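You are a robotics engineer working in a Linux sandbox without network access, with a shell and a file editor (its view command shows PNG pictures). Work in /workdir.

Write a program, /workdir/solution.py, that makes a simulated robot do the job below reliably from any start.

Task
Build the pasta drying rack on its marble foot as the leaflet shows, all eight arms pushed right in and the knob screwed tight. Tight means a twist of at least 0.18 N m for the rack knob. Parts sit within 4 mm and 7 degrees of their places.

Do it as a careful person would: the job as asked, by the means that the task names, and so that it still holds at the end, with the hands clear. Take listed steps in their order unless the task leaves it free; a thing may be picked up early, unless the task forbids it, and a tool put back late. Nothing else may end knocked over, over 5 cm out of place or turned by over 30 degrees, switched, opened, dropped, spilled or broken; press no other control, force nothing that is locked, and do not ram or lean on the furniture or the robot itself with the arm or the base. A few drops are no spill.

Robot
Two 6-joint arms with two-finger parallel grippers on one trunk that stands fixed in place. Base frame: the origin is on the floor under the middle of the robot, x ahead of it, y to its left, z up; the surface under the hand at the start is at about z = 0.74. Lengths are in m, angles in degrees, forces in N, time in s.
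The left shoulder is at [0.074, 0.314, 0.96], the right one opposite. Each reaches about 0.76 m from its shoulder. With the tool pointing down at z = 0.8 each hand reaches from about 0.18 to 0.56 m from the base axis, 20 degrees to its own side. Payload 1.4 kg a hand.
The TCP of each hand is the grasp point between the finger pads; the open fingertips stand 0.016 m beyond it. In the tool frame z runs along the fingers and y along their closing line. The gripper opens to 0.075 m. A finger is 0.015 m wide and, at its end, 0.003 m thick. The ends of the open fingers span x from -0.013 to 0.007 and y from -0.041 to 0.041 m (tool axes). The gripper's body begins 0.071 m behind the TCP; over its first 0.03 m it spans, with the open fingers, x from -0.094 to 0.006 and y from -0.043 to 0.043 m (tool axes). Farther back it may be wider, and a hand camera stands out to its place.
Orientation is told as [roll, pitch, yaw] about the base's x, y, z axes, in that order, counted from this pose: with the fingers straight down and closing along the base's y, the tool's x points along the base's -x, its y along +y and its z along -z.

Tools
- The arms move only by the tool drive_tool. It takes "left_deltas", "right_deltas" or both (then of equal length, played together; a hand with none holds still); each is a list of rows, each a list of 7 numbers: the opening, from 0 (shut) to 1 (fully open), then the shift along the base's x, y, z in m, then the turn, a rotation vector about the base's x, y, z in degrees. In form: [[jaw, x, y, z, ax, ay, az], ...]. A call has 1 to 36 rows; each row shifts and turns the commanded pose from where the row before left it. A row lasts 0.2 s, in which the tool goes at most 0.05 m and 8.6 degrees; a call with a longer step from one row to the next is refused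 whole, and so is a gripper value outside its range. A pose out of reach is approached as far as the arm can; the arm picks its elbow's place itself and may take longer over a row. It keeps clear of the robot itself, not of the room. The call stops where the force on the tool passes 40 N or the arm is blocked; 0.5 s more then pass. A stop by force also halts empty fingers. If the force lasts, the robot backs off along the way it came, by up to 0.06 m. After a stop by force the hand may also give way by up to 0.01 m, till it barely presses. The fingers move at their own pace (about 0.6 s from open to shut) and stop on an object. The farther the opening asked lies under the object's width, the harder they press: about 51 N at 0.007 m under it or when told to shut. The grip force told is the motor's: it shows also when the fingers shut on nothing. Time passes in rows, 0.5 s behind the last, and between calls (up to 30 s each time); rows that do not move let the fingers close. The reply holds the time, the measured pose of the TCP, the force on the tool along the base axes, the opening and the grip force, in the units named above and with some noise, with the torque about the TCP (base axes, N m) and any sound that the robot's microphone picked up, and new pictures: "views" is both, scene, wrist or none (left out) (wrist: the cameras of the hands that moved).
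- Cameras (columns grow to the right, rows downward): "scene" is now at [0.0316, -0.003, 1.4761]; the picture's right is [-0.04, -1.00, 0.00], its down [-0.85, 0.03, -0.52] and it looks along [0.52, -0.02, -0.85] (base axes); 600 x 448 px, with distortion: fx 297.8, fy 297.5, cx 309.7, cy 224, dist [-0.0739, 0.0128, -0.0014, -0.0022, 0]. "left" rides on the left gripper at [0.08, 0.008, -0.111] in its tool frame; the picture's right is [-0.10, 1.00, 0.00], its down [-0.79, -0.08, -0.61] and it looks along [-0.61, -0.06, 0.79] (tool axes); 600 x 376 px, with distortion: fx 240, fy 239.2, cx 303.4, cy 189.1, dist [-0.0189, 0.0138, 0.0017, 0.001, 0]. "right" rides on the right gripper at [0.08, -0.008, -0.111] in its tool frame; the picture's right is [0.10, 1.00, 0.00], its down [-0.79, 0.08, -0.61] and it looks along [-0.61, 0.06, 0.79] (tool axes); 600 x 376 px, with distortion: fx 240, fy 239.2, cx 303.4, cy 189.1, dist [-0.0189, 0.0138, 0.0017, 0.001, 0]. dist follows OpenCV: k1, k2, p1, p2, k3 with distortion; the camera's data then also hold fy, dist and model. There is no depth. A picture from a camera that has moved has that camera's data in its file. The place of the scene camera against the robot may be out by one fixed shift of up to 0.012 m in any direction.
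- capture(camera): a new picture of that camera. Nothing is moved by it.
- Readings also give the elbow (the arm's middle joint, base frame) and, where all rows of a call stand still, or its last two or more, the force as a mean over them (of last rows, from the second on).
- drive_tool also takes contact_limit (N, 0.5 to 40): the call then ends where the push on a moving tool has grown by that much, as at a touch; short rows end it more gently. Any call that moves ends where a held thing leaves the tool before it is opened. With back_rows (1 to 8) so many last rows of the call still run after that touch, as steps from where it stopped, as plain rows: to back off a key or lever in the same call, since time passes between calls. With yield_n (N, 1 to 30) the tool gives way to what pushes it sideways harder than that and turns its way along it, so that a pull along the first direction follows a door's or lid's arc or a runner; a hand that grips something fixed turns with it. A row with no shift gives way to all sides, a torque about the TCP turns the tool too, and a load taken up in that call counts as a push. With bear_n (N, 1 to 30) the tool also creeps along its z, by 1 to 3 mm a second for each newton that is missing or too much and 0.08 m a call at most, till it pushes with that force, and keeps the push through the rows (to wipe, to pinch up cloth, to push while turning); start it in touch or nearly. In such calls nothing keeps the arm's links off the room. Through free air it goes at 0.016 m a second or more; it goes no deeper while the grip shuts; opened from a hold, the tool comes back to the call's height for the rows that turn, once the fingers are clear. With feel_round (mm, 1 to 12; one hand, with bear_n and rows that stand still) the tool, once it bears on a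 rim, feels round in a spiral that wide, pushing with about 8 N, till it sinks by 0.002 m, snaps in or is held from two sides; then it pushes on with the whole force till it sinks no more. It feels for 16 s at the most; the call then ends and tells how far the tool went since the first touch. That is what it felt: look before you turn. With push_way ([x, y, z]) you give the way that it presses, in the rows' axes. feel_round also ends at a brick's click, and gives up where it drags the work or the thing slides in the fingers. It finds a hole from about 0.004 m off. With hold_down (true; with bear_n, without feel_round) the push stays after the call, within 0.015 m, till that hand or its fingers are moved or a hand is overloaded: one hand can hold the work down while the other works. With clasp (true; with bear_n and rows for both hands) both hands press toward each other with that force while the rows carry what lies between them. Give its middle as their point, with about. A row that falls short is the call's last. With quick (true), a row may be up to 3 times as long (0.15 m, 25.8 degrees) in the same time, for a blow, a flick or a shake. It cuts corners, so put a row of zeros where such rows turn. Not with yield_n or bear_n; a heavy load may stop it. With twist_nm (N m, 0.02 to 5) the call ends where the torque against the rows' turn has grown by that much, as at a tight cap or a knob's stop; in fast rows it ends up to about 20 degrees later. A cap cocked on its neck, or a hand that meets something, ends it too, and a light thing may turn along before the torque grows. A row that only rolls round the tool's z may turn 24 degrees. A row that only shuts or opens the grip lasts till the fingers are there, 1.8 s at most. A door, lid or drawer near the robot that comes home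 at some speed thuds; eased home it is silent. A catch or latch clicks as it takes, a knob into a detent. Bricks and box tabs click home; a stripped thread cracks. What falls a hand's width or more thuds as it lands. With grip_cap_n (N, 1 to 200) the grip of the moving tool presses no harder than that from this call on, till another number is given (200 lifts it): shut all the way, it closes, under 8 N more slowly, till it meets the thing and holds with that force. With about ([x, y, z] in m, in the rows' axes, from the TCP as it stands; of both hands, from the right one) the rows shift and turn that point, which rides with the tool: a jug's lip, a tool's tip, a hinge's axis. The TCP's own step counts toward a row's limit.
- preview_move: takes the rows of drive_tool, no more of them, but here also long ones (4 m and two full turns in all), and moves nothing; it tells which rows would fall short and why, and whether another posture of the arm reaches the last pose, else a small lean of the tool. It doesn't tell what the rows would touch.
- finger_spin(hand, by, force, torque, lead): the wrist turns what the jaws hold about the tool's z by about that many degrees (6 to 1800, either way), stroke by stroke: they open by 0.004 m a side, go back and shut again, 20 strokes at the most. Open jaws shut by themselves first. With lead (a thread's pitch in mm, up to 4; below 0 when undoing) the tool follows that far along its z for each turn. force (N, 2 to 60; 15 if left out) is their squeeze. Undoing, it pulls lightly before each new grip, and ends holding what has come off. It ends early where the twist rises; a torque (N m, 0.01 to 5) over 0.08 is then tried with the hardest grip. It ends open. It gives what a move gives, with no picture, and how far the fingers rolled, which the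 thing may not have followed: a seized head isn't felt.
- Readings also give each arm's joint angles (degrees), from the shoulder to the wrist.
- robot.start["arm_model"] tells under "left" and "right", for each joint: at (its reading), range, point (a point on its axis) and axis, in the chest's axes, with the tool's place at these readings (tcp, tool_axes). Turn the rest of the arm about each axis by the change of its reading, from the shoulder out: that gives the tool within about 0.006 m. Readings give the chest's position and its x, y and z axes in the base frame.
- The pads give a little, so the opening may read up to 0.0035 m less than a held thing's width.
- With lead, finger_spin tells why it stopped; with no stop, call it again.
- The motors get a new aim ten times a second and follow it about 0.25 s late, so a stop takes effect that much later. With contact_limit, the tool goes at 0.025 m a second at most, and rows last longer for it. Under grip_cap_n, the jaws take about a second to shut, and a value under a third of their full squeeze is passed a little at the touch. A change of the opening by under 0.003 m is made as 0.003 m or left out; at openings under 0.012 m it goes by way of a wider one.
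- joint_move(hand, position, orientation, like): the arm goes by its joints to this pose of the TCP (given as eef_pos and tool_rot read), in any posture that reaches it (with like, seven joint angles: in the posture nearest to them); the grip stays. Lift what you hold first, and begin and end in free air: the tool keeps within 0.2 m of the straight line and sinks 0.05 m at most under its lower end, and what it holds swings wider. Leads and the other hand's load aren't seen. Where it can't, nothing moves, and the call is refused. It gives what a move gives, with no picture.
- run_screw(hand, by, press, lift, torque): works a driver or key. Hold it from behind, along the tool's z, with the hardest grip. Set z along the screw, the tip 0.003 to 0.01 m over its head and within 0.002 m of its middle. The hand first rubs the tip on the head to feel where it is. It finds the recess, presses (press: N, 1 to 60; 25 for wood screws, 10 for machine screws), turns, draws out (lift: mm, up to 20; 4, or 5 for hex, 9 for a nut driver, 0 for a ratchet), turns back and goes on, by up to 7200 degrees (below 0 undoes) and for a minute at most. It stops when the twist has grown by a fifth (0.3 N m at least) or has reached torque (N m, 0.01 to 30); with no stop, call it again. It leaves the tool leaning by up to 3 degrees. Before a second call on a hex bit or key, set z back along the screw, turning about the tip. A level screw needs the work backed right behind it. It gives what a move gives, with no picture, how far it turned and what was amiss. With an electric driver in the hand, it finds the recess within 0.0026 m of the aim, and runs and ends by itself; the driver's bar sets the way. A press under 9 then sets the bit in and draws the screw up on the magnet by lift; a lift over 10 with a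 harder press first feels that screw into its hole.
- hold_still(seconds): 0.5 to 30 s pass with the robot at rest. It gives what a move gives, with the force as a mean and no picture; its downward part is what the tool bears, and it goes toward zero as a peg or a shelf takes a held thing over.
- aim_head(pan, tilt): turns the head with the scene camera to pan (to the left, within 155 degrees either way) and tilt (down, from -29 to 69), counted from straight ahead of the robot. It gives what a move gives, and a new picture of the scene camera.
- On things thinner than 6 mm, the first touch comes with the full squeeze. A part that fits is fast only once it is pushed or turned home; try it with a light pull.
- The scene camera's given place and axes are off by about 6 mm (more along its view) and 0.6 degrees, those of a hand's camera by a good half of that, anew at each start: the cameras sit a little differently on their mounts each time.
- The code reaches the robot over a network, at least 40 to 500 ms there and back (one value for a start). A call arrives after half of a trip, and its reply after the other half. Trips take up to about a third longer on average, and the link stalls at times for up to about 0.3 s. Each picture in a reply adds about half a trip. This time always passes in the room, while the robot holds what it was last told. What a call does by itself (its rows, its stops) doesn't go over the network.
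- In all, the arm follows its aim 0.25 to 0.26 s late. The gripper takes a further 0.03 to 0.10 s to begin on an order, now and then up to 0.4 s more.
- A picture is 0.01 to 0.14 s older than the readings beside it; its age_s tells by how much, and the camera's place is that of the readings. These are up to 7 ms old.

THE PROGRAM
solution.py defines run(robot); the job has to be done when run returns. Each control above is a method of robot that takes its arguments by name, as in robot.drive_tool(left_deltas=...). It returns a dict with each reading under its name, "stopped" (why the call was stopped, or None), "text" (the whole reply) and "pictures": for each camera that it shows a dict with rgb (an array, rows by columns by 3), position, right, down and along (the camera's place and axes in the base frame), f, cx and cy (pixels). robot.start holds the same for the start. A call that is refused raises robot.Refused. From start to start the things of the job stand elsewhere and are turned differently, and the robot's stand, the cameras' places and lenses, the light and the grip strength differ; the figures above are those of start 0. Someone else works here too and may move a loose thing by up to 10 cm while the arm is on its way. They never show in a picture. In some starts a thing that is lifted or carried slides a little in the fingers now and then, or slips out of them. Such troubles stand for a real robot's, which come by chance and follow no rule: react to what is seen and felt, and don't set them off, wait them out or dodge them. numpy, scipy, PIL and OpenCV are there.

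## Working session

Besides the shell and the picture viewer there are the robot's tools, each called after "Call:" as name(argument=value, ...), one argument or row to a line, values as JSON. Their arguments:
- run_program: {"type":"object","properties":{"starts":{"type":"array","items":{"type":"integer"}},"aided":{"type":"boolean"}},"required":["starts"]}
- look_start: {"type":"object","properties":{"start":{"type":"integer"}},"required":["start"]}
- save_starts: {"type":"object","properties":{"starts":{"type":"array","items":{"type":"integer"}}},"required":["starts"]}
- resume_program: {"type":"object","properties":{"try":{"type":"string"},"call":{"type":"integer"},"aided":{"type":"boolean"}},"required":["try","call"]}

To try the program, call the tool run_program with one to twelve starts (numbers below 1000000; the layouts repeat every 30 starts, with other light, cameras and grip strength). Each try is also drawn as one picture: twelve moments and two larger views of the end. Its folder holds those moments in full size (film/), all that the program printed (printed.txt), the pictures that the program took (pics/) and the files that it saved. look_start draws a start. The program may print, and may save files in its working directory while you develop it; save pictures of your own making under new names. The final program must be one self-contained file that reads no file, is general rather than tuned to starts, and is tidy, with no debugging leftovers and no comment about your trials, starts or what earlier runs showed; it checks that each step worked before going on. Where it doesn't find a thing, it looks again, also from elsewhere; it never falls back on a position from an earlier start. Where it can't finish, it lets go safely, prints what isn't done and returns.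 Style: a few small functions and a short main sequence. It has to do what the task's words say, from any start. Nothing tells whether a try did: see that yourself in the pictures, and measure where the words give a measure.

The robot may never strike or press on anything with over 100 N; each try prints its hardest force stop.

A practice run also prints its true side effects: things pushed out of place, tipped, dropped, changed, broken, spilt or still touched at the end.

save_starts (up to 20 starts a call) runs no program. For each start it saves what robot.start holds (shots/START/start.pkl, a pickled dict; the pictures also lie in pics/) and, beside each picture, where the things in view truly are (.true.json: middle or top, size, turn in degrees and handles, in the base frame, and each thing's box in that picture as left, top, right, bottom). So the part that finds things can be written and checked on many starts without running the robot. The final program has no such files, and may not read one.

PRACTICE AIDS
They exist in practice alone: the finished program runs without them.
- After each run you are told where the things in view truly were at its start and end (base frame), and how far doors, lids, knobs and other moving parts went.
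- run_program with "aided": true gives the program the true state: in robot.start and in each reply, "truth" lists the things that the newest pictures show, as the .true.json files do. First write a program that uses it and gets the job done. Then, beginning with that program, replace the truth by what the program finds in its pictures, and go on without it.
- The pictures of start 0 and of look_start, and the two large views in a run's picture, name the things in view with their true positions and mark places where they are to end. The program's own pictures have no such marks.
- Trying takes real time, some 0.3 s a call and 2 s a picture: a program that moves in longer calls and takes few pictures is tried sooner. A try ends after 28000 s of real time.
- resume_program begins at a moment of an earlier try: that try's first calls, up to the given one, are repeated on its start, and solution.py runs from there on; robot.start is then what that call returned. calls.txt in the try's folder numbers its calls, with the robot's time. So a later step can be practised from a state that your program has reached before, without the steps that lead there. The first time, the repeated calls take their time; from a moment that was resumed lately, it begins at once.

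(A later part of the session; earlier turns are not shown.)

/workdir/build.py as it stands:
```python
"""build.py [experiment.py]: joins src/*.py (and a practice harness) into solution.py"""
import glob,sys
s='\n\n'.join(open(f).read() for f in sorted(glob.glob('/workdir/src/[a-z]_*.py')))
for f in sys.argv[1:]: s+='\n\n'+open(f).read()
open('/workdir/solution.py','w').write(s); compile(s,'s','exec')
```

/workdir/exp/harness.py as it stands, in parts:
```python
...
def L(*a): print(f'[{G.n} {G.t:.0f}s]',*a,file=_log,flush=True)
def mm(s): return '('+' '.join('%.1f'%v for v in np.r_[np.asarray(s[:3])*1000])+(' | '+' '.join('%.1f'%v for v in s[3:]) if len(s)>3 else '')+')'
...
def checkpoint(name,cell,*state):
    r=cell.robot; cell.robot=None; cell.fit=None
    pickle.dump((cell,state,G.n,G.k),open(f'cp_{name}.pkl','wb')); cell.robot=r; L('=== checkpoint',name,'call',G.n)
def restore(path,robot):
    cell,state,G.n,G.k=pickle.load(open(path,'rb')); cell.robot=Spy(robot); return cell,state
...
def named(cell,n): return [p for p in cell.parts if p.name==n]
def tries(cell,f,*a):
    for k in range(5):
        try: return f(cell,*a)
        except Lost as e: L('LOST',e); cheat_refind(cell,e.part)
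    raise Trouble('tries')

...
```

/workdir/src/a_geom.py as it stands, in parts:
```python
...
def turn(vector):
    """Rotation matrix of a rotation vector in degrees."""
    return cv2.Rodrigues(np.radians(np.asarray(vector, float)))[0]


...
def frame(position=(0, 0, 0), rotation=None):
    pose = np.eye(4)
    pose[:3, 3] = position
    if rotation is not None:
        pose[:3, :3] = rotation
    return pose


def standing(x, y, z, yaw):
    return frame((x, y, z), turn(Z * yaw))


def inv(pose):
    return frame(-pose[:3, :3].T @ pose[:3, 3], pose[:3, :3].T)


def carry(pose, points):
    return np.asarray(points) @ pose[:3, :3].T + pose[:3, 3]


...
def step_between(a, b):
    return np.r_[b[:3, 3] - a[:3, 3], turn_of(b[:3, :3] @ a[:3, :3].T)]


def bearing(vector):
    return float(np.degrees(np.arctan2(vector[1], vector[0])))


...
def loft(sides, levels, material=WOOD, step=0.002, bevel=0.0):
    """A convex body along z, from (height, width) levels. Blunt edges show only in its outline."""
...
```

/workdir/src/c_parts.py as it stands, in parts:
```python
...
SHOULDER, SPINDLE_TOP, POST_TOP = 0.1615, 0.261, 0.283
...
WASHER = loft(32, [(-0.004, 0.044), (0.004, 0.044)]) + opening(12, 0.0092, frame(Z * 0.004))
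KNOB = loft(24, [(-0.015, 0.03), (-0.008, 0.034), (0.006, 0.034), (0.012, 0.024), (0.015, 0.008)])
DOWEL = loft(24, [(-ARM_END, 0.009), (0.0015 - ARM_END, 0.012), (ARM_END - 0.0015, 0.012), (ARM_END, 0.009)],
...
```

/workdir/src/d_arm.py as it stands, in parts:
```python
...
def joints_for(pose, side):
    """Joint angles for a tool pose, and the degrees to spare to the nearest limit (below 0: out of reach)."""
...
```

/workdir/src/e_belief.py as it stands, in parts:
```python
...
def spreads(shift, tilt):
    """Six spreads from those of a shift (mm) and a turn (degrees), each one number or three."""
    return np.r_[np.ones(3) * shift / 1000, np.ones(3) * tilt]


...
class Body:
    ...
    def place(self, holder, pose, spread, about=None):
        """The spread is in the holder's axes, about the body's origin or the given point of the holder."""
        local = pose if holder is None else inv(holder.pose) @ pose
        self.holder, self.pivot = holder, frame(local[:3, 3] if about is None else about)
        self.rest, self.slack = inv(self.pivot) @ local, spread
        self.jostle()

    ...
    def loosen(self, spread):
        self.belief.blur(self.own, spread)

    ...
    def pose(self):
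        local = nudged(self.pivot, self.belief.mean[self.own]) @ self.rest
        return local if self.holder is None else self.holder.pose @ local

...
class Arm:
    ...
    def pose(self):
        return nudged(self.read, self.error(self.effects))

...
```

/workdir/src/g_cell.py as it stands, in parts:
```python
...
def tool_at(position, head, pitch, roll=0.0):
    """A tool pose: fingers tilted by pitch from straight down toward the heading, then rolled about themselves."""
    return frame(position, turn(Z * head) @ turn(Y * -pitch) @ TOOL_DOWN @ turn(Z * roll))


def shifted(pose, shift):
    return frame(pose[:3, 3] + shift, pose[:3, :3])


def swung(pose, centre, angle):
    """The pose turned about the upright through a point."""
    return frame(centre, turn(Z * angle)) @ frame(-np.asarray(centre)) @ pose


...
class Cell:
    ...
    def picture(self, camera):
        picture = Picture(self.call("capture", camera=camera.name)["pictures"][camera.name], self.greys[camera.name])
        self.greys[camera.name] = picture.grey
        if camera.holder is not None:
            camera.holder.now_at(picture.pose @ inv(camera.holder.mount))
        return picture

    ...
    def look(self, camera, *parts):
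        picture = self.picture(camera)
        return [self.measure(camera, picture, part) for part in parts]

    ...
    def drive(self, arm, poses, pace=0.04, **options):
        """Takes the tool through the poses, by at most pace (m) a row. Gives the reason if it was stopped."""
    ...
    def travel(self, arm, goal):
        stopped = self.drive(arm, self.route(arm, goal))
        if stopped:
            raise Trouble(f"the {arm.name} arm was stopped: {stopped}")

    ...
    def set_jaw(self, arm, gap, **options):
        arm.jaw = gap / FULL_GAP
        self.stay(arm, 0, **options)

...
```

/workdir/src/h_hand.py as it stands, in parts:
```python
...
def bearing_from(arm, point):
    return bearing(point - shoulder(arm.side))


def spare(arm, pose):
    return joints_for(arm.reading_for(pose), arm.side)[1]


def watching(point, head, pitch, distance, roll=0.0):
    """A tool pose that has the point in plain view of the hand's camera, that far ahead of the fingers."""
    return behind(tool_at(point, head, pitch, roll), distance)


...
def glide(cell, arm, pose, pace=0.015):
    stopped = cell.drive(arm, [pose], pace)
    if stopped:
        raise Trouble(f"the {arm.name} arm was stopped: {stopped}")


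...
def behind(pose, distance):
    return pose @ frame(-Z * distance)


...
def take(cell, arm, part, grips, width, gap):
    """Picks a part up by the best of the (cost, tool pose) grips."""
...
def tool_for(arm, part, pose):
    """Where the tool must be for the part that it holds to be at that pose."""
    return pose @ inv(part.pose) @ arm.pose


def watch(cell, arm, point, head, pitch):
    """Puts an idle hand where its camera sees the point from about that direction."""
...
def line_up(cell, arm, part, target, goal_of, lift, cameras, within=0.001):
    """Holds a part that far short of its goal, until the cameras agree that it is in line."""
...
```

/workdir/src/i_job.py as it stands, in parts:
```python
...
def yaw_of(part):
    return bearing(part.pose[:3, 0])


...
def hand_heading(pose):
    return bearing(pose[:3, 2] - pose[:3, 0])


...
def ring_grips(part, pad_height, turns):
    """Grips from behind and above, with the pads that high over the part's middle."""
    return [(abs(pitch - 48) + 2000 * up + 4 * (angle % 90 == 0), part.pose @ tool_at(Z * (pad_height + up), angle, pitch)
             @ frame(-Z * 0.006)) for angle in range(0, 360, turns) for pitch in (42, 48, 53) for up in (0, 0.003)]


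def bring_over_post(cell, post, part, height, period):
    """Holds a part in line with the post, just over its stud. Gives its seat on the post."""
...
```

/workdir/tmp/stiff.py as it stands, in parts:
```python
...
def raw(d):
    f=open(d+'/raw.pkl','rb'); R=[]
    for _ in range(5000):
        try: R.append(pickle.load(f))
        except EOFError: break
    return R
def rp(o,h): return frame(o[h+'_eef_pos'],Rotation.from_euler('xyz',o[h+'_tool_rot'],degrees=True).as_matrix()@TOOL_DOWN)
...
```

```bash
cd /workdir && grep -E "line up|to go|seated|lowest|pushed|\] in |TRUE|LOST|===|False|None|Trace|thud|click" runs/023_start146/log.txt | cut -c1-220
```

```text
[257 504s] #178 right sees wooden spacer: False q0.06 n134 |x|0.3 step (0.2 -0.2 0.2 | 0.0 0.0 0.0) est-true (-87.1 -25.9 -0.4) yaw 153.0 tilt 0
[257 504s] LOST the wooden spacer is not where it was
[274 559s] #183 left sees rack arm: None q0.00 n0 |x|0.0 step (0.0 0.0 0.0 | 0.0 0.0 0.0) est-true (-1.9 4.7 -1.5) yaw -116.0 tilt 12
[274 559s] #186 left sees rack arm: None q0.00 n5 |x|1.6 step (-2.3 0.3 0.2 | -0.1 0.0 0.0) est-true (1.4 3.1 -1.0) yaw -23.0 tilt 11
[275 559s] #192 right sees rack arm: None q0.00 n0 |x|0.0 step (0.0 0.0 0.0 | 0.0 0.0 0.0) est-true (2.6 3.6 -0.6) yaw 68.0 tilt 12
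[275 559s] #193 right sees rack arm: None q0.00 n0 |x|0.0 step (0.0 0.0 0.0 | 0.0 0.0 0.0) est-true (1.4 3.1 -1.1) yaw -23.0 tilt 11
[275 559s] #195 right sees light hub: None q0.40 n8 |x|0.3 step (0.1 0.1 0.1 | 0.0 -0.0 -0.0) est-true (2.3 4.1 -0.8) yaw -23.0 tilt 0
[280 564s] line up (0.2 -0.8 0.8 | -0.0 -0.2 0.0)
[284 568s] line up (0.3 -0.1 0.2 | -0.0 -0.1 0.1)
[284 568s] lowest 0.009000000000000001
[286 574s] to go (0.2 0.6 -11.3 | -0.0 0.2 0.1)
[290 578s] seated (-0.1 -0.1 -0.1 | 0.1 -0.3 -0.3)
[290 578s] === checkpoint spacer call 290
[302 607s] #215 left sees rack arm: None q0.00 n0 |x|0.0 step (0.0 0.0 0.0 | 0.0 0.0 0.0) est-true (1.3 3.7 -1.3) yaw -116.0 tilt 12
[302 607s] #218 left sees rack arm: None q0.00 n4 |x|1.7 step (-1.2 0.5 -0.0 | -0.1 -0.1 -0.2) est-true (1.5 3.1 -1.2) yaw -23.0 tilt 12
[303 607s] #225 right sees rack arm: None q0.00 n0 |x|0.0 step (0.0 0.0 0.0 | 0.0 0.0 0.0) est-true (2.7 3.5 -0.8) yaw 68.0 tilt 12
[303 607s] #226 right sees rack arm: None q0.00 n0 |x|0.0 step (0.0 0.0 0.0 | 0.0 0.0 0.0) est-true (1.5 3.1 -1.2) yaw -23.0 tilt 12
[303 607s] #228 right sees light hub: None q0.54 n12 |x|0.5 step (0.2 -0.1 0.1 | -0.0 -0.0 0.0) est-true (2.4 4.0 -0.9) yaw -23.0 tilt 0
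[309 614s] line up (-0.0 -0.3 0.1 | -0.1 0.0 0.0)
[309 614s] lowest 0.001
[311 619s] #234 left sees rack post: None q0.00 n0 |x|0.0 step (0.0 0.0 0.0 | 0.0 0.0 0.0) est-true (2.5 4.0 -0.2) yaw -115.0 tilt 0
[311 619s] to go (0.4 0.6 -2.0 | -0.1 -0.0 0.1)
[315 623s] seated (0.4 0.1 -0.3 | 0.0 -0.0 -0.2)
[315 623s] === checkpoint dark call 315
[326 641s] #245 right sees marble foot: None q0.00 n0 |x|0.0 step (0.0 0.0 0.0 | 0.0 0.0 0.0) est-true (2.6 3.8 0.0) yaw -115.0 tilt 0
[333 650s] line up (-0.9 -1.6 -0.2 | -0.3 0.1 -0.5)
[336 652s] line up (-0.3 -0.2 0.2 | 0.0 0.0 0.0)
[337 657s] pushed (-4.2 1.2 -0.8)
[340 660s] in (0.2 -0.3 3.6)
[341 660s] in (0.2 -0.3 3.5)
[363 700s] #272 right sees marble foot: None q0.00 n0 |x|0.0 step (0.0 0.0 0.0 | 0.0 0.0 0.0) est-true (2.1 4.3 0.0) yaw -25.0 tilt 0
[370 711s] line up (-0.9 -0.2 -0.4 | 0.2 0.4 -0.0)
[371 715s] pushed (-4.7 -0.5 -0.8)
[374 718s] in (2.0 2.8 3.9)
[375 718s] in (2.6 2.5 4.1)
[397 760s] #295 right sees marble foot: None q0.00 n0 |x|0.0 step (0.0 0.0 0.0 | 0.0 0.0 0.0) est-true (1.4 4.7 0.0) yaw 67.0 tilt 0
[404 770s] line up (-1.6 -1.2 0.1 | 0.1 0.0 -0.2)
[407 772s] line up (-0.9 -0.2 0.2 | 0.0 -0.0 -0.1)
[408 777s] pushed (-4.0 1.3 -0.4)
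[411 780s] in (1.0 0.7 3.3)
[412 780s] in (0.1 1.1 3.0)
[434 822s] #322 right sees marble foot: None q0.00 n0 |x|0.0 step (0.0 0.0 0.0 | 0.0 0.0 0.0) est-true (1.4 4.0 0.0) yaw 158.0 tilt 0
[441 833s] line up (-0.4 0.1 0.1 | -0.1 -0.1 -0.5)
[442 837s] pushed (-4.2 -0.2 -0.9)
[445 841s] in (1.2 1.4 3.6)
[446 841s] in (0.2 1.8 3.3)
[447 841s] TRUE ['l r92.7 dz-3', 'l r93.1 dz-3', 'l r92.1 dz-3', 'l r91.8 dz-3', 'd r92.6 dz-3', 'd r95.5 dz-4', 'd r91.8 dz-3', 'd r91.4 dz-3'] [('marble foot', [0.493, -0.094, 0.766], 0, 158.0), ('rack post', [0.493, -
[447 841s] === checkpoint arms2 call 447
[459 871s] #345 left sees rack arm: None q0.00 n0 |x|0.0 step (0.0 0.0 0.0 | 0.0 0.0 0.0) est-true (2.7 4.1 -4.3) yaw -108.0 tilt 12
[459 871s] #346 left sees rack post: False q0.21 n28 |x|0.4 step (-0.1 -0.1 -0.1 | -0.0 0.1 0.0) est-true (2.1 4.1 -0.2) yaw 159.0 tilt 0
[460 871s] #354 right sees wooden spacer: None q0.45 n9 |x|0.1 step (0.0 -0.0 0.0 | -0.2 -0.0 -0.0) est-true (2.6 5.2 -0.4) yaw 69.0 tilt 0
[460 871s] #356 right sees rack arm: None q0.00 n0 |x|0.0 step (0.0 0.0 0.0 | 0.0 0.0 0.0) est-true (1.6 5.7 0.2) yaw 74.0 tilt 12
[460 871s] #357 right sees rack arm: None q0.00 n0 |x|0.0 step (0.0 0.0 0.0 | 0.0 0.0 0.0) est-true (2.8 5.7 -0.9) yaw -17.0 tilt 12
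[466 879s] line up (0.6 -1.5 0.9 | 0.2 -0.4 -0.1)
[470 883s] line up (-0.1 -0.4 0.2 | -0.0 0.1 -0.0)
[470 883s] lowest 0.011
[472 886s] #375 left sees rack post: None q0.00 n4 |x|0.0 step (0.0 0.0 0.0 | 0.0 0.0 0.0) est-true (2.0 4.1 -1.2) yaw 159.0 tilt 0
[472 886s] to go (0.6 0.6 -11.2 | 0.0 0.1 0.1)
[475 890s] #377 left sees rack post: False q0.41 n22 |x|0.7 step (-0.2 -0.0 0.0 | 0.0 -0.1 -0.0) est-true (2.0 4.1 -0.2) yaw 159.0 tilt 0
[476 890s] seated (-0.2 -0.1 -0.7 | 0.7 -0.3 -0.0)
[477 890s] TRUE ['l r92.7 dz-3', 'l r93.1 dz-3', 'l r92.1 dz-3', 'l r91.8 dz-3', 'd r92.7 dz-4', 'd r95.5 dz-5', 'd r91.9 dz-4', 'd r91.4 dz-4'] [('marble foot', [0.493, -0.094, 0.766], 0, 158.0), ('rack post', [0.493, -
[477 890s] === checkpoint washer call 477
```

View /workdir/runs/023_start146/film.png

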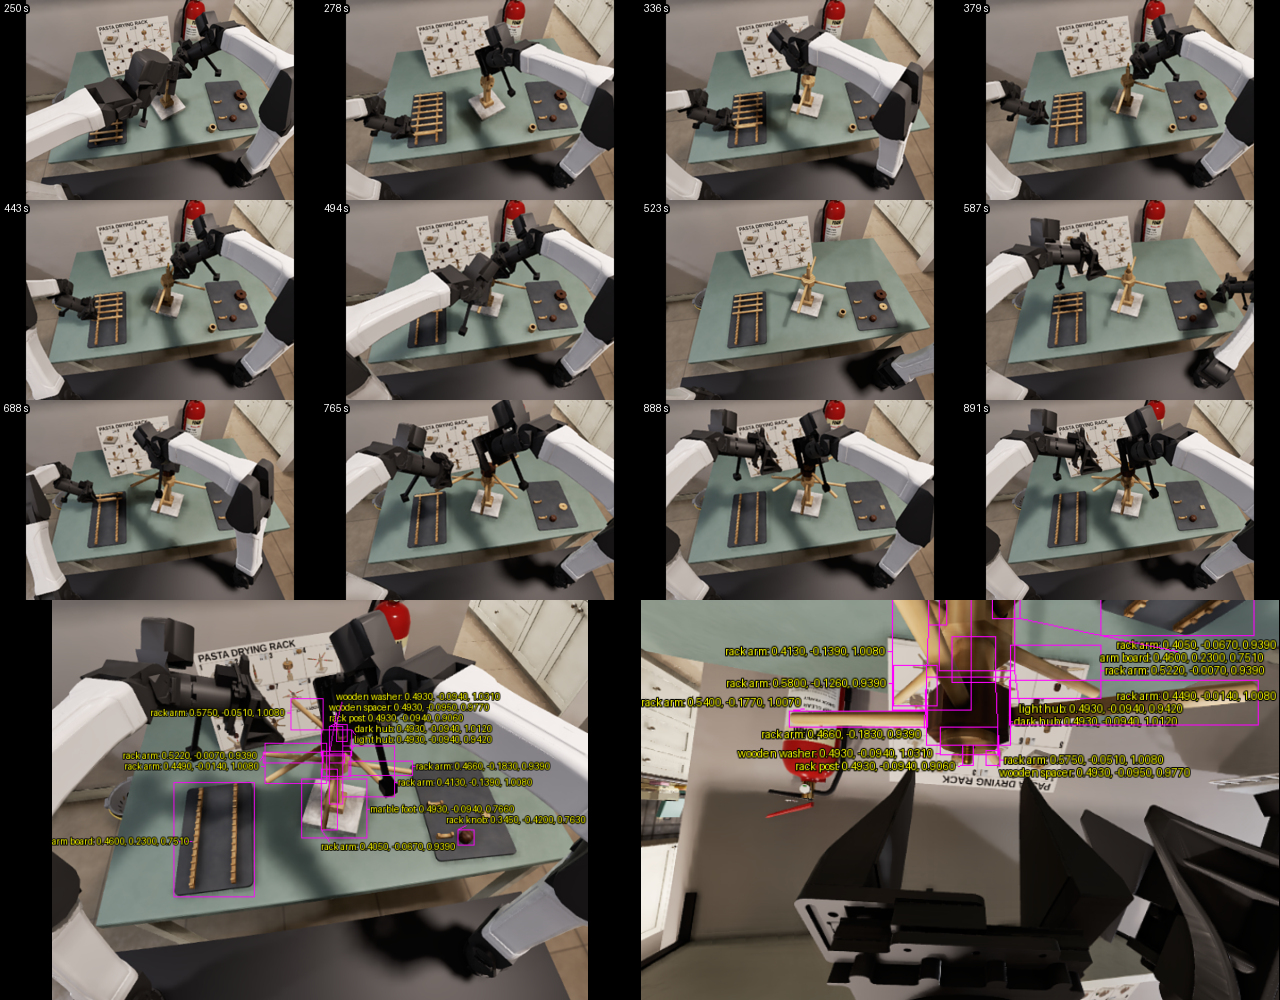

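```bash
cd /workdir && cat > exp/e12.py <<'E'
LIMIT=900
def main(robot):
    cell,(site,)=restore('/workdir/runs/023_start146/cp_washer.pkl',robot)
    post,knob=(named(cell,n)[0] for n in('rack post','rack knob')); arm=cell.right
    for pitch,d in((25,0.07),(50,0.06)):
        cell.travel(arm,watching(knob.position,bearing_from(arm,knob.position)+20,pitch,d)); cell.look(arm.camera,knob)
    tries(cell,lambda cell:take(cell,arm,knob,ring_grips(knob,0.0,15),0.034,0.052))
    seat=bring_over_post(cell,post,knob,POST_TOP+0.015,30)
    checkpoint('over',cell,site,seat)
    for pitch,dz in((88,0.0),(110,-0.01)):
        try:
            watch(cell,cell.left,knob.position+Z*dz,hand_heading(arm.pose)-90,pitch); cell.look(cell.left.camera,knob)
        except Trouble as e: L(e)
E
python3 build.py exp/harness.py exp/e12.py
```

```text
(no output)
```

Call:
resume_program(
  try="023_start146",
  call=477,
  aided=true,
)

```text
start 146: the program ran to its end; ended at 900 s after 3 calls; force stops 0; side effects: none; picture: runs/024_start146/film.png
truly, at the start (base frame, m): marble foot middle [0.551, -0.082, 0.766], turned -103.0 degrees; rack post middle [0.452, -0.373, 0.772], turned -93.0 degrees; light hub middle [0.582, -0.46, 0.763], turned -93.0 degrees; rack arm middle [0.326, 0.23, 0.764], turned -90.0 degrees; rack arm middle [0.362, 0.23, 0.764], turned -90.0 degrees; rack arm middle [0.402, 0.23, 0.764], turned -90.0 degrees; rack arm middle [0.44, 0.23, 0.764], turned -90.0 degrees; dark hub middle [0.479, -0.519, 0.763], turned -93.0 degrees; rack arm middle [0.478, 0.23, 0.764], turned -90.0 degrees; rack arm middle [0.516, 0.23, 0.764], turned -90.0 degrees; rack arm middle [0.554, 0.231, 0.764], turned -90.0 degrees; rack arm middle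 [0.592, 0.231, 0.764], turned -90.0 degrees; wooden spacer middle [0.307, -0.292, 0.76], turned 154.0 degrees; wooden washer middle [0.405, -0.505, 0.76], turned 87.0 degrees; rack knob middle [0.345, -0.42, 0.763], turned -112.0 degrees; arm board middle [0.458, 0.23, 0.751], turned -90.0 degrees
truly, at the end (base frame, m): marble foot middle [0.493, -0.094, 0.766], turned 158.0 degrees; rack post middle [0.493, -0.094, 0.906], turned 159.0 degrees; light hub middle [0.493, -0.094, 0.942], turned -108.0 degrees; rack arm middle [0.58, -0.126, 0.939], turned 159.0 degrees; rack arm middle [0.466, -0.183, 0.939], turned 74.0 degrees; rack arm middle [0.405, -0.067, 0.939], turned -17.0 degrees; rack arm middle [0.522, -0.007, 0.939], turned -108.0 degrees; dark hub middle [0.493, -0.094, 1.012], turned 162.0 degrees; rack arm middle [0.575, -0.051, 1.008], turned -151.0 degrees; rack arm middle [0.54, -0.177, 1.007], turned 120.0 degrees; rack arm middle [0.413, -0.139, 1.008], turned 30.0 degrees; rack arm middle [0.449, -0.014, 1.008], turned -60.0 degrees; wooden spacer middle [0.493, -0.095, 0.977], turned 69.0 degrees; wooden washer middle [0.493, -0.094, 1.031], turned 131.0 degrees; rack knob middle [0.345, -0.42, 0.763], turned -112.0 degrees; hub board middle [0.448, -0.448, 0.753], turned -93.0 degrees
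EXC Trouble('the right arm was stopped: out of reach')
```

```bash
cd /workdir && cat runs/024_start146/log.txt | cut -c1-420 | head -n 12; cat > tmp/q.py <<'E'
exec(open('/workdir/tmp/stiff.py').read().split("if __name__")[0])
for n,c,k,o in raw(sys.argv[1]):
    if 'out of reach' in o['text']:
        h='right' if 'right hand' in o['text'] else 'left'; side=-1 if h=='right' else 1
        print([l for l in o['text'].split('\n') if 'out of reach' in l],joints_for(rp(o,h),side),len(k[h+'_deltas']))
E
python3 tmp/q.py runs/024_start146
```

```text
[478 898s]     R 28r (-132.0 -302.5 -246.5 | 4.9 22.1 -16.7) -> (313.4 -413.7 822.7) F[-1.03, 0.54, 1.59] T[0.0, 0.03, -0.07] gap 0.0638    
[479 898s] #381 right sees rack knob: True q0.53 n60 |x|1.2 step (0.9 -1.8 1.4 | 0.2 0.6 0.1) est-true (3.9 1.5 0.7) yaw -112.0 tilt 0
[480 900s]     R 14r (-12.7 1.1 -27.8 | -1.1 -25.5 -1.0) -> (313.5 -416.7 804.9) F[1.5, 0.2, 0.3] T[0.01, -0.01, -0.02] gap 0.0638    ["right hand out of reach, approached as far as the arm can: row 5 (row 5: the arm would meet the robot's body; short by 0.003 m and 2.0 degrees)"]
[480 900s] Traceback (most recent call last):
  File "solution.py", line 1242, in run
    try: main(robot)
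         ~~~~^^^^^^^
  File "solution.py", line 1260, in main
    cell.travel(arm,watching(knob.position,bearing_from(arm,knob.position)+20,pitch,d)); cell.look(arm.camera,knob)
    ~~~~~~~~~~~^^^^^^^^^^^^^^^^^^^^^^^^^^^^^^^^^^^^^^^^^^^^^^^^^^^^^^^^^^^^^^^^^^^^^^^^
  File "solution.py", line 800, in travel
    raise Trouble(f"the {arm.name} arm was stopped: {stopped}")
["right hand out of reach, approached as far as the arm can: row 5 (row 5: the arm would meet the robot's body; short by 0.003 m and 2.0 degrees)"] (array([-30.79,   3.87,  57.93,   1.29,  15.51, -20.53]), np.float64(27.0740103621291)) 14
```

```bash
cd /workdir && sed -i 's/for pitch,d in((25,0.07),(50,0.06)):/for pitch,d in((25,0.07),(48,0.05)):/; s/bearing_from(arm,knob.position)+20,pitch,d/bearing_from(arm,knob.position)-70,pitch,d/' exp/e12.py && python3 build.py exp/harness.py exp/e12.py
```

```text
(no output)
```

Call:
resume_program(
  try="023_start146",
  call=477,
  aided=true,
)

```text
start 146: the program ran to its end; ended at 944 s after 26 calls; force stops 0; side effects: pasta knob is still touched; picture: runs/025_start146/film.png
truly, at the start (base frame, m): marble foot middle [0.551, -0.082, 0.766], turned -103.0 degrees; rack post middle [0.452, -0.373, 0.772], turned -93.0 degrees; light hub middle [0.582, -0.46, 0.763], turned -93.0 degrees; rack arm middle [0.326, 0.23, 0.764], turned -90.0 degrees; rack arm middle [0.362, 0.23, 0.764], turned -90.0 degrees; rack arm middle [0.402, 0.23, 0.764], turned -90.0 degrees; rack arm middle [0.44, 0.23, 0.764], turned -90.0 degrees; dark hub middle [0.479, -0.519, 0.763], turned -93.0 degrees; rack arm middle [0.478, 0.23, 0.764], turned -90.0 degrees; rack arm middle [0.516, 0.23, 0.764], turned -90.0 degrees; rack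 arm middle [0.554, 0.231, 0.764], turned -90.0 degrees; rack arm middle [0.592, 0.231, 0.764], turned -90.0 degrees; wooden spacer middle [0.307, -0.292, 0.76], turned 154.0 degrees; wooden washer middle [0.405, -0.505, 0.76], turned 87.0 degrees; rack knob middle [0.345, -0.42, 0.763], turned -112.0 degrees; arm board middle [0.458, 0.23, 0.751], turned -90.0 degrees
truly, at the end (base frame, m): marble foot middle [0.493, -0.094, 0.766], turned 158.0 degrees; rack post middle [0.493, -0.094, 0.906], turned 159.0 degrees; light hub middle [0.493, -0.094, 0.942], turned -108.0 degrees; rack arm middle [0.58, -0.126, 0.939], turned 159.0 degrees; rack arm middle [0.466, -0.183, 0.939], turned 74.0 degrees; rack arm middle [0.405, -0.067, 0.939], turned -17.0 degrees; rack arm middle [0.522, -0.007, 0.939], turned -108.0 degrees; dark hub middle [0.493, -0.094, 1.012], turned 162.0 degrees; rack arm middle [0.575, -0.051, 1.008], turned -151.0 degrees; rack arm middle [0.54, -0.177, 1.007], turned 120.0 degrees; rack arm middle [0.413, -0.139, 1.008], turned 30.0 degrees; rack arm middle [0.449, -0.014, 1.008], turned -60.0 degrees; wooden spacer middle [0.493, -0.095, 0.977], turned 69.0 degrees; wooden washer middle [0.493, -0.094, 1.031], turned 131.0 degrees; rack knob middle [0.494, -0.095, 1.066], turned -50.0 degrees; arm board middle [0.46, 0.23, 0.751], turned -90.0 degrees
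```

```bash
cd /workdir && grep -E "knob|line up|arm can" runs/025_start146/log.txt | cut -c1-200; python3 tmp/m.py 025 -r 4 380 $(grep -E "sees rack knob" runs/025_start146/log.txt | sed -E 's/.*#([0-9]+) .*/\1/' | head -n 12)
```

```text
[479 897s] #381 right sees rack knob: True q0.79 n63 |x|1.7 step (2.4 -0.6 2.3 | 1.0 -1.6 0.7) est-true (3.8 2.1 1.3) yaw -112.0 tilt 0
[481 900s] #382 right sees rack knob: True q0.70 n63 |x|1.4 step (1.2 1.0 -0.2 | -3.1 -0.8 0.8) est-true (3.8 2.5 1.2) yaw -112.0 tilt 0
[483 905s] #383 right sees rack knob: True q0.85 n62 |x|0.5 step (-0.4 -0.0 -0.4 | -0.7 -0.1 -0.2) est-true (3.8 2.4 1.1) yaw -112.0 tilt 0
[485 907s] #384 right sees rack knob: True q0.82 n62 |x|0.4 step (-0.1 -0.3 -0.0 | -0.4 0.3 -0.6) est-true (3.8 2.4 1.1) yaw -112.0 tilt 0
[490 915s] #385 right sees rack knob: True q0.78 n49 |x|0.4 step (-0.1 0.1 0.4 | 0.3 0.2 -0.0) est-true (6.2 3.4 1.2) yaw -112.0 tilt 0
[494 926s] #399 left sees rack knob: True q0.96 n48 |x|0.5 step (0.1 -0.0 -0.3 | -0.5 1.5 0.0) est-true (1.8 3.6 -0.7) yaw -49.0 tilt 2
[495 926s] #413 right sees rack knob: True q0.86 n49 |x|0.6 step (-0.3 -0.1 -0.1 | 0.1 -0.4 0.0) est-true (1.6 5.1 -0.8) yaw -49.0 tilt 2
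[498 931s] #415 left sees rack knob: True q0.92 n36 |x|0.6 step (0.3 0.1 -0.3 | -0.1 0.4 0.0) est-true (1.6 4.2 -0.2) yaw -50.0 tilt 2
[499 931s] #417 right sees rack knob: True q0.79 n50 |x|0.4 step (-0.2 -0.1 0.0 | 0.0 -0.1 0.0) est-true (1.7 4.4 0.0) yaw -50.0 tilt 2
[499 931s] line up (-0.1 0.2 0.3 | 0.1 -0.6 0.1)
[501 936s] #418 left sees rack knob: True q0.79 n54 |x|1.0 step (1.3 0.2 -1.0 | 0.2 -0.0 0.1) est-true (1.7 4.3 -0.1) yaw -50.0 tilt 2
[503 943s] #419 left sees rack knob: True q0.67 n54 |x|0.8 step (0.6 0.7 -1.3 | 0.1 0.2 0.1) est-true (1.8 4.3 -0.1) yaw -50.0 tilt 2
```

View /workdir/tmp/a.png

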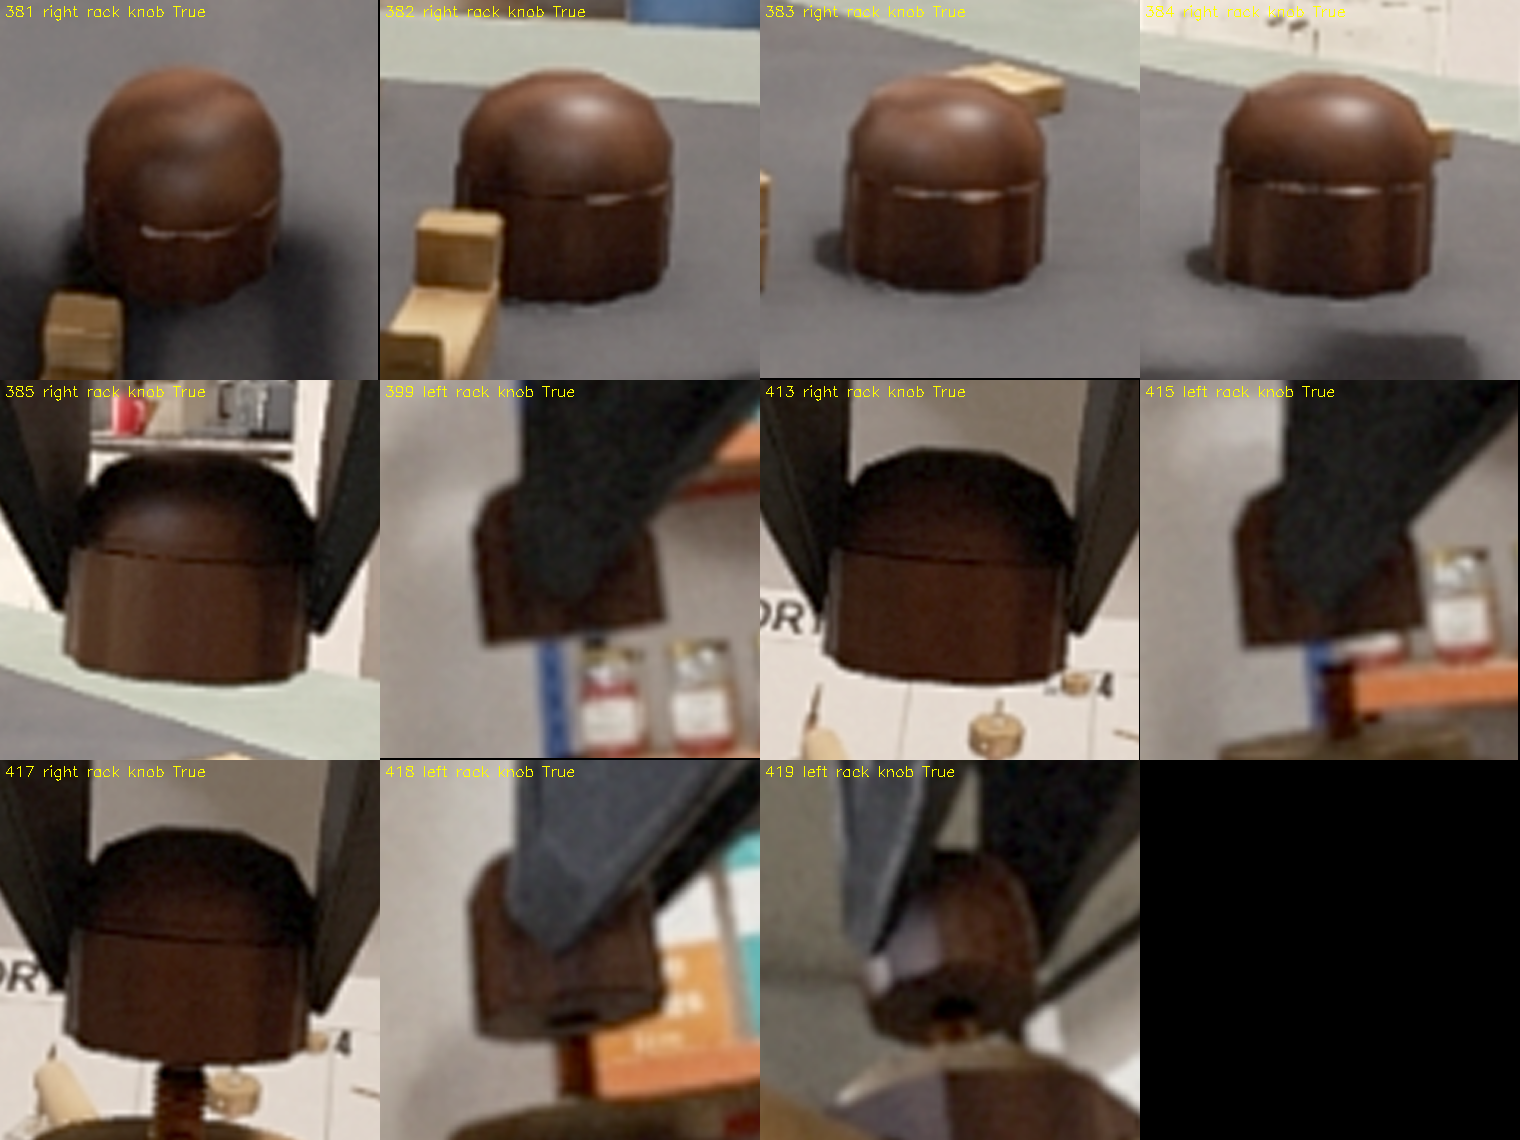

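```bash
cd /workdir && python3 - <<'E'
def sub(f,a,b):
    s=open(f).read(); assert s.count(a)==1,(f,a,s.count(a)); open(f,'w').write(s.replace(a,b))
sub('src/c_parts.py',"KNOB = loft(24, [(-0.015, 0.03), (-0.008, 0.034), (0.006, 0.034), (0.012, 0.024), (0.015, 0.008)])","KNOB = loft(24, [(-0.015, 0.0336), (0.002, 0.0336), (0.008, 0.0305), (0.0125, 0.021), (0.015, 0.007)])")
E
grep -E "===" runs/025_start146/log.txt
cat > exp/e13.py <<'E'
LIMIT=900
def rep(cell,tag):
    cell.picture(cell.head); T={t['name']:t for t in G.truth}
    L(tag,[(n[-4:],T[n]['centre'],T[n]['yaw'],T[n]['tilt']) for n in('rack knob','rack post','marble foot') if n in T])
def main(robot):
    cell,(site,seat)=restore('/workdir/runs/025_start146/cp_over.pkl',robot)
    post,knob=(named(cell,n)[0] for n in('rack post','rack knob')); arm=cell.right; eye=cell.left.camera; knob.shape=KNOB
    b=bearing_from(arm,post.position); L('heading',hand_heading(arm.pose)-b)
    a=b+50-hand_heading(arm.pose); c=knob.position; start=arm.pose
    cell.drive(arm,[swung(start,c,s*a) for s in np.linspace(0,1,8)[1:]],0.034)
    seat=inv(post.pose)@frame(carry(post.pose,Z*(POST_TOP+0.015)),turn(Z*yaw_of(knob))); seat=standing(0,0,POST_TOP+0.015,bearing(seat[:3,0]))
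    line_up(cell, arm, knob, [post], lambda: post.pose @ seat, Z * 0.003, [eye, arm.camera], 0.0006)
    for dz in(0.002,0.005,0.008):
        glide(cell,arm,shifted(tool_for(arm,knob,post.pose@seat),-Z*dz),0.002); cell.look(eye,post,knob); L('to go',mm(step_between(knob.pose,post.pose@seat))); rep(cell,'down')
    for k in range(4):
        c=knob.position; start=arm.pose
        cell.drive(arm,[swung(start,c,-s*25) for s in np.linspace(0,1,6)[1:]],0.034); rep(cell,'turn')
    cell.look(eye,post,knob); L('to go',mm(step_between(knob.pose,post.pose@seat)))
    cell.set_jaw(arm,0.045); rep(cell,'open'); checkpoint('started',cell,site,seat)
E
python3 build.py exp/harness.py exp/e13.py
```

```text
[499 931s] === checkpoint over call 499
```

Call:
resume_program(
  try="025_start146",
  call=499,
  aided=true,
)

```text
start 146: the program ran to its end; ended at 976 s after 39 calls; force stops 0; side effects: none; picture: runs/026_start146/film.png
truly, at the start (base frame, m): marble foot middle [0.551, -0.082, 0.766], turned -103.0 degrees; rack post middle [0.452, -0.373, 0.772], turned -93.0 degrees; light hub middle [0.582, -0.46, 0.763], turned -93.0 degrees; rack arm middle [0.326, 0.23, 0.764], turned -90.0 degrees; rack arm middle [0.362, 0.23, 0.764], turned -90.0 degrees; rack arm middle [0.402, 0.23, 0.764], turned -90.0 degrees; rack arm middle [0.44, 0.23, 0.764], turned -90.0 degrees; dark hub middle [0.479, -0.519, 0.763], turned -93.0 degrees; rack arm middle [0.478, 0.23, 0.764], turned -90.0 degrees; rack arm middle [0.516, 0.23, 0.764], turned -90.0 degrees; rack arm middle [0.554, 0.231, 0.764], turned -90.0 degrees; rack arm middle [0.592, 0.231, 0.764], turned -90.0 degrees; wooden spacer middle [0.307, -0.292, 0.76], turned 154.0 degrees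; wooden washer middle [0.405, -0.505, 0.76], turned 87.0 degrees; rack knob middle [0.345, -0.42, 0.763], turned -112.0 degrees; arm board middle [0.458, 0.23, 0.751], turned -90.0 degrees
truly, at the end (base frame, m): marble foot middle [0.493, -0.094, 0.766], turned 158.0 degrees; rack post middle [0.493, -0.094, 0.906], turned 158.0 degrees; light hub middle [0.493, -0.094, 0.942], turned -110.0 degrees; rack arm middle [0.579, -0.128, 0.939], turned 158.0 degrees; rack arm middle [0.464, -0.182, 0.939], turned 72.0 degrees; rack arm middle [0.406, -0.064, 0.939], turned -19.0 degrees; rack arm middle [0.524, -0.007, 0.939], turned -110.0 degrees; dark hub middle [0.493, -0.094, 1.012], turned 161.0 degrees; rack arm middle [0.576, -0.053, 1.008], turned -153.0 degrees; rack arm middle [0.537, -0.178, 1.007], turned 119.0 degrees; rack arm middle [0.411, -0.137, 1.008], turned 28.0 degrees; rack arm middle [0.45, -0.012, 1.008], turned -62.0 degrees; wooden spacer middle [0.493, -0.094, 0.977], turned 68.0 degrees; wooden washer middle [0.493, -0.094, 1.031], turned 130.0 degrees; rack knob middle [0.493, -0.094, 1.057], turned -85.0 degrees; arm board middle [0.46, 0.23, 0.751], turned -90.0 degrees
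```

```bash
cd /workdir && grep -vE "#[0-9]+ " runs/026_start146/log.txt | cut -c1-230 | tail -n 32
```

```text
[506 940s] line up (0.5 1.2 -0.1 | 0.3 -0.1 -0.2)
[507 942s]     R 3r (0.5 1.1 -0.2 | 0.3 -0.1 -0.2) -> (495.0 -101.7 1064.8) F[6.14, 0.51, 3.11] T[-0.01, 0.03, 0.02] gap 0.0328    
[508 944s]     R 3r (-1.4 -0.6 0.7 | -0.1 -0.0 0.2) -> (494.2 -102.0 1065.5) F[5.78, 0.04, 2.34] T[-0.02, 0.0, 0.0] gap 0.0328    
[509 945s]     R 3r (-0.6 -0.3 0.1 | -0.0 0.0 0.2) -> (493.8 -102.4 1066.3) F[-2.88, -0.47, -1.93] T[0.02, -0.02, -0.02] gap 0.0328    
[510 946s]     R 3r (-0.4 -0.1 -0.3 | 0.0 0.0 -0.0) -> (493.5 -102.7 1065.5) F[5.25, 0.78, 2.42] T[-0.03, 0.03, -0.01] gap 0.0328    
[512 946s] line up (0.8 1.4 0.3 | 0.1 -0.2 -0.1)
[513 949s]     R 3r (0.8 1.3 0.2 | 0.1 -0.2 -0.1) -> (494.2 -101.5 1066.1) F[-4.47, -0.81, -2.79] T[0.04, -0.04, 0.01] gap 0.0328    
[514 950s]     R 3r (-0.8 -0.6 -0.1 | 0.0 0.3 0.0) -> (493.2 -102.0 1064.5) F[5.25, 0.6, 2.12] T[0.0, 0.01, 0.0] gap 0.0328    
[515 952s]     R 3r (-0.1 -0.2 0.7 | 0.0 0.1 0.0) -> (492.9 -102.3 1067.6) F[-7.05, -0.84, -4.06] T[-0.02, -0.09, -0.02] gap 0.0328    
[516 953s]     R 3r (0.1 -0.0 -0.9 | 0.0 0.1 0.1) -> (493.1 -101.7 1066.9) F[-0.68, -0.42, 0.21] T[-0.03, 0.0, 0.02] gap 0.0328    
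[518 953s] line up (0.8 0.2 -1.4 | 0.1 -0.0 -0.0)
[519 956s]     R 6r (0.8 0.2 -6.4 | 0.1 -0.0 -0.0) -> (493.7 -101.6 1059.5) F[3.94, 0.15, 2.11] T[0.0, 0.01, 0.0] gap 0.0328    
[520 956s] to go (-0.7 -0.6 3.3 | -0.1 0.1 -0.0)
[521 956s] down [('knob', [0.494, -0.092, 1.059], 14.0, 0), ('post', [0.494, -0.093, 0.907], 159.0, 1), ('foot', [0.493, -0.094, 0.766], 158.0, 0)]
[522 959s]     R 3r (-0.7 -0.6 -1.6 | -0.1 0.1 -0.0) -> (494.1 -102.7 1057.7) F[3.94, 0.72, 1.87] T[-0.05, -0.03, -0.02] gap 0.0328    
[523 959s] to go (-1.1 0.4 5.2 | 0.2 0.3 0.1)
[524 959s] down [('knob', [0.494, -0.092, 1.057], 14.0, 0), ('post', [0.493, -0.093, 0.907], 159.0, 0), ('foot', [0.493, -0.094, 0.766], 158.0, 0)]
[525 962s]     R 4r (-1.0 0.4 -2.7 | 0.2 0.3 0.1) -> (493.5 -102.3 1057.0) F[4.19, -0.27, 5.36] T[-0.25, -0.02, -0.04] gap 0.0328    
[526 962s] to go (-0.5 0.0 5.8 | 0.0 0.3 -0.0)
[527 962s] down [('knob', [0.494, -0.093, 1.057], 14.0, 0), ('post', [0.493, -0.094, 0.907], 159.0, 0), ('foot', [0.493, -0.094, 0.766], 158.0, 0)]
[528 965s]     R 7r (-0.6 0.9 -3.0 | -1.7 0.0 -24.8) -> (493.4 -100.3 1054.1) F[4.88, 0.63, 3.54] T[-0.11, 0.0, 0.04] gap 0.0328    
[529 965s] turn [('knob', [0.495, -0.093, 1.057], -10.0, 1), ('post', [0.494, -0.093, 0.907], 158.0, 1), ('foot', [0.493, -0.094, 0.766], 158.0, 0)]
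[530 967s]     R 7r (0.1 0.9 -1.5 | -1.7 -0.2 -24.9) -> (493.1 -100.5 1052.5) F[-2.05, -1.79, -1.29] T[-0.07, -0.11, 0.04] gap 0.0328    
[531 967s] turn [('knob', [0.495, -0.095, 1.057], -35.0, 0), ('post', [0.494, -0.094, 0.907], 158.0, 0), ('foot', [0.493, -0.094, 0.766], 158.0, 0)]
[532 970s]     R 7r (0.8 0.8 0.4 | -1.6 -0.4 -25.0) -> (493.3 -100.4 1053.0) F[-4.74, -3.86, -3.03] T[-0.06, -0.15, 0.09] gap 0.0328    
[533 970s] turn [('knob', [0.495, -0.095, 1.057], -60.0, 1), ('post', [0.494, -0.095, 0.907], 158.0, 0), ('foot', [0.493, -0.094, 0.766], 158.0, 0)]
[534 973s]     R 7r (1.0 0.4 2.1 | -1.4 -0.4 -25.1) -> (493.3 -100.0 1054.9) F[-4.18, -4.6, -2.49] T[-0.07, 0.01, 0.07] gap 0.0328    
[535 973s] turn [('knob', [0.494, -0.097, 1.057], -85.0, 1), ('post', [0.493, -0.095, 0.907], 158.0, 1), ('foot', [0.493, -0.094, 0.766], 158.0, 0)]
[536 973s] to go (0.3 0.6 5.6 | -0.3 0.5 99.5)
[537 975s]     R 1r (0.0 0.0 0.0 | 0.0 0.0 0.0) -> (493.6 -99.1 1054.5) F[-0.74, -1.07, -0.25] T[-0.05, 0.03, 0.03] gap 0.0449    
[538 975s] open [('knob', [0.493, -0.094, 1.057], -85.0, 0), ('post', [0.493, -0.094, 0.906], 158.0, 0), ('foot', [0.493, -0.094, 0.766], 158.0, 0)]
[538 975s] === checkpoint started call 538
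```

```bash
cd /workdir && cat > exp/e14.py <<'E'
LIMIT=1200
def rep(cell,tag):
    cell.picture(cell.head); T={t['name']:t for t in G.truth}
    L(tag,[(n[-4:],T[n]['centre'],T[n]['yaw'],T[n]['tilt']) for n in('rack knob','rack post','marble foot') if n in T])
def main(robot):
    cell,(site,seat)=restore('/workdir/runs/026_start146/cp_started.pkl',robot)
    post,knob=(named(cell,n)[0] for n in('rack post','rack knob')); arm=cell.right; eye=cell.left.camera
    knob.place(post,post.pose@standing(0,0,POST_TOP+0.010,0),spreads(np.array([0.4,0.4,1]),0.5))
    b=bearing_from(arm,post.position)
    grip=lambda h: behind(tool_at(knob.position-Z*0.001,h,48),0.004)
    L([(h,round(spare(arm,grip(b+h)))) for h in range(-70,71,10)])
    for k in range(30):
        knob.loosen(spreads(np.array([0,0,0.5]),0)); cell.look(eye,post,knob); L('height',mm(carry(inv(post.pose),knob.position)))
        h=hand_heading(arm.pose)
        cell.drive(arm,[grip(a) for a in np.linspace(h,b+52,15)],0.045); cell.set_jaw(arm,0)
        checkpoint('s%d'%k,cell,site)
        stop=cell.drive(arm,[grip(a) for a in np.linspace(b+52,b-52,19)[1:]],0.045,twist_nm=0.2)
        rep(cell,'stroke %d %s'%(k,stop))
        if stop: break
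        cell.set_jaw(arm,0.045)
E
python3 build.py exp/harness.py exp/e14.py
```

```text
(no output)
```

Call:
resume_program(
  try="026_start146",
  call=538,
  aided=true,
)

```text
start 146: the program ran to its end; ended at 1260 s after 119 calls; force stops 0; side effects: pasta knob is still touched; picture: runs/027_start146/film.png
truly, at the start (base frame, m): marble foot middle [0.551, -0.082, 0.766], turned -103.0 degrees; rack post middle [0.452, -0.373, 0.772], turned -93.0 degrees; light hub middle [0.582, -0.46, 0.763], turned -93.0 degrees; rack arm middle [0.326, 0.23, 0.764], turned -90.0 degrees; rack arm middle [0.362, 0.23, 0.764], turned -90.0 degrees; rack arm middle [0.402, 0.23, 0.764], turned -90.0 degrees; rack arm middle [0.44, 0.23, 0.764], turned -90.0 degrees; dark hub middle [0.479, -0.519, 0.763], turned -93.0 degrees; rack arm middle [0.478, 0.23, 0.764], turned -90.0 degrees; rack arm middle [0.516, 0.23, 0.764], turned -90.0 degrees; rack arm middle [0.554, 0.231, 0.764], turned -90.0 degrees; rack arm middle [0.592, 0.231, 0.764], turned -90.0 degrees; wooden spacer middle [0.307, -0.292, 0.76], turned 154.0 degrees; wooden washer middle [0.405, -0.505, 0.76], turned 87.0 degrees; rack knob middle [0.345, -0.42, 0.763], turned -112.0 degrees; arm board middle [0.458, 0.23, 0.751], turned -90.0 degrees
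truly, at the end (base frame, m): marble foot middle [0.493, -0.094, 0.766], turned 158.0 degrees; rack post middle [0.493, -0.094, 0.907], turned 157.0 degrees; light hub middle [0.493, -0.093, 0.942], turned -113.0 degrees; rack arm middle [0.577, -0.132, 0.939], turned 155.0 degrees; rack arm middle [0.458, -0.179, 0.939], turned 68.0 degrees; rack arm middle [0.407, -0.058, 0.938], turned -22.0 degrees; rack arm middle [0.528, -0.007, 0.938], turned -112.0 degrees; dark hub middle [0.493, -0.093, 1.012], turned 157.0 degrees; rack arm middle [0.577, -0.055, 1.009], turned -156.0 degrees; rack arm middle [0.528, -0.18, 1.009], turned 112.0 degrees; rack arm middle [0.408, -0.129, 1.009], turned 24.0 degrees; rack arm middle [0.456, -0.008, 1.008], turned -67.0 degrees; wooden spacer middle [0.493, -0.093, 0.977], turned 64.0 degrees; wooden washer middle [0.492, -0.093, 1.031], turned 126.0 degrees; rack knob middle [0.493, -0.093, 1.05], turned 45.0 degrees; arm board middle [0.46, 0.23, 0.751], turned -90.0 degrees
```

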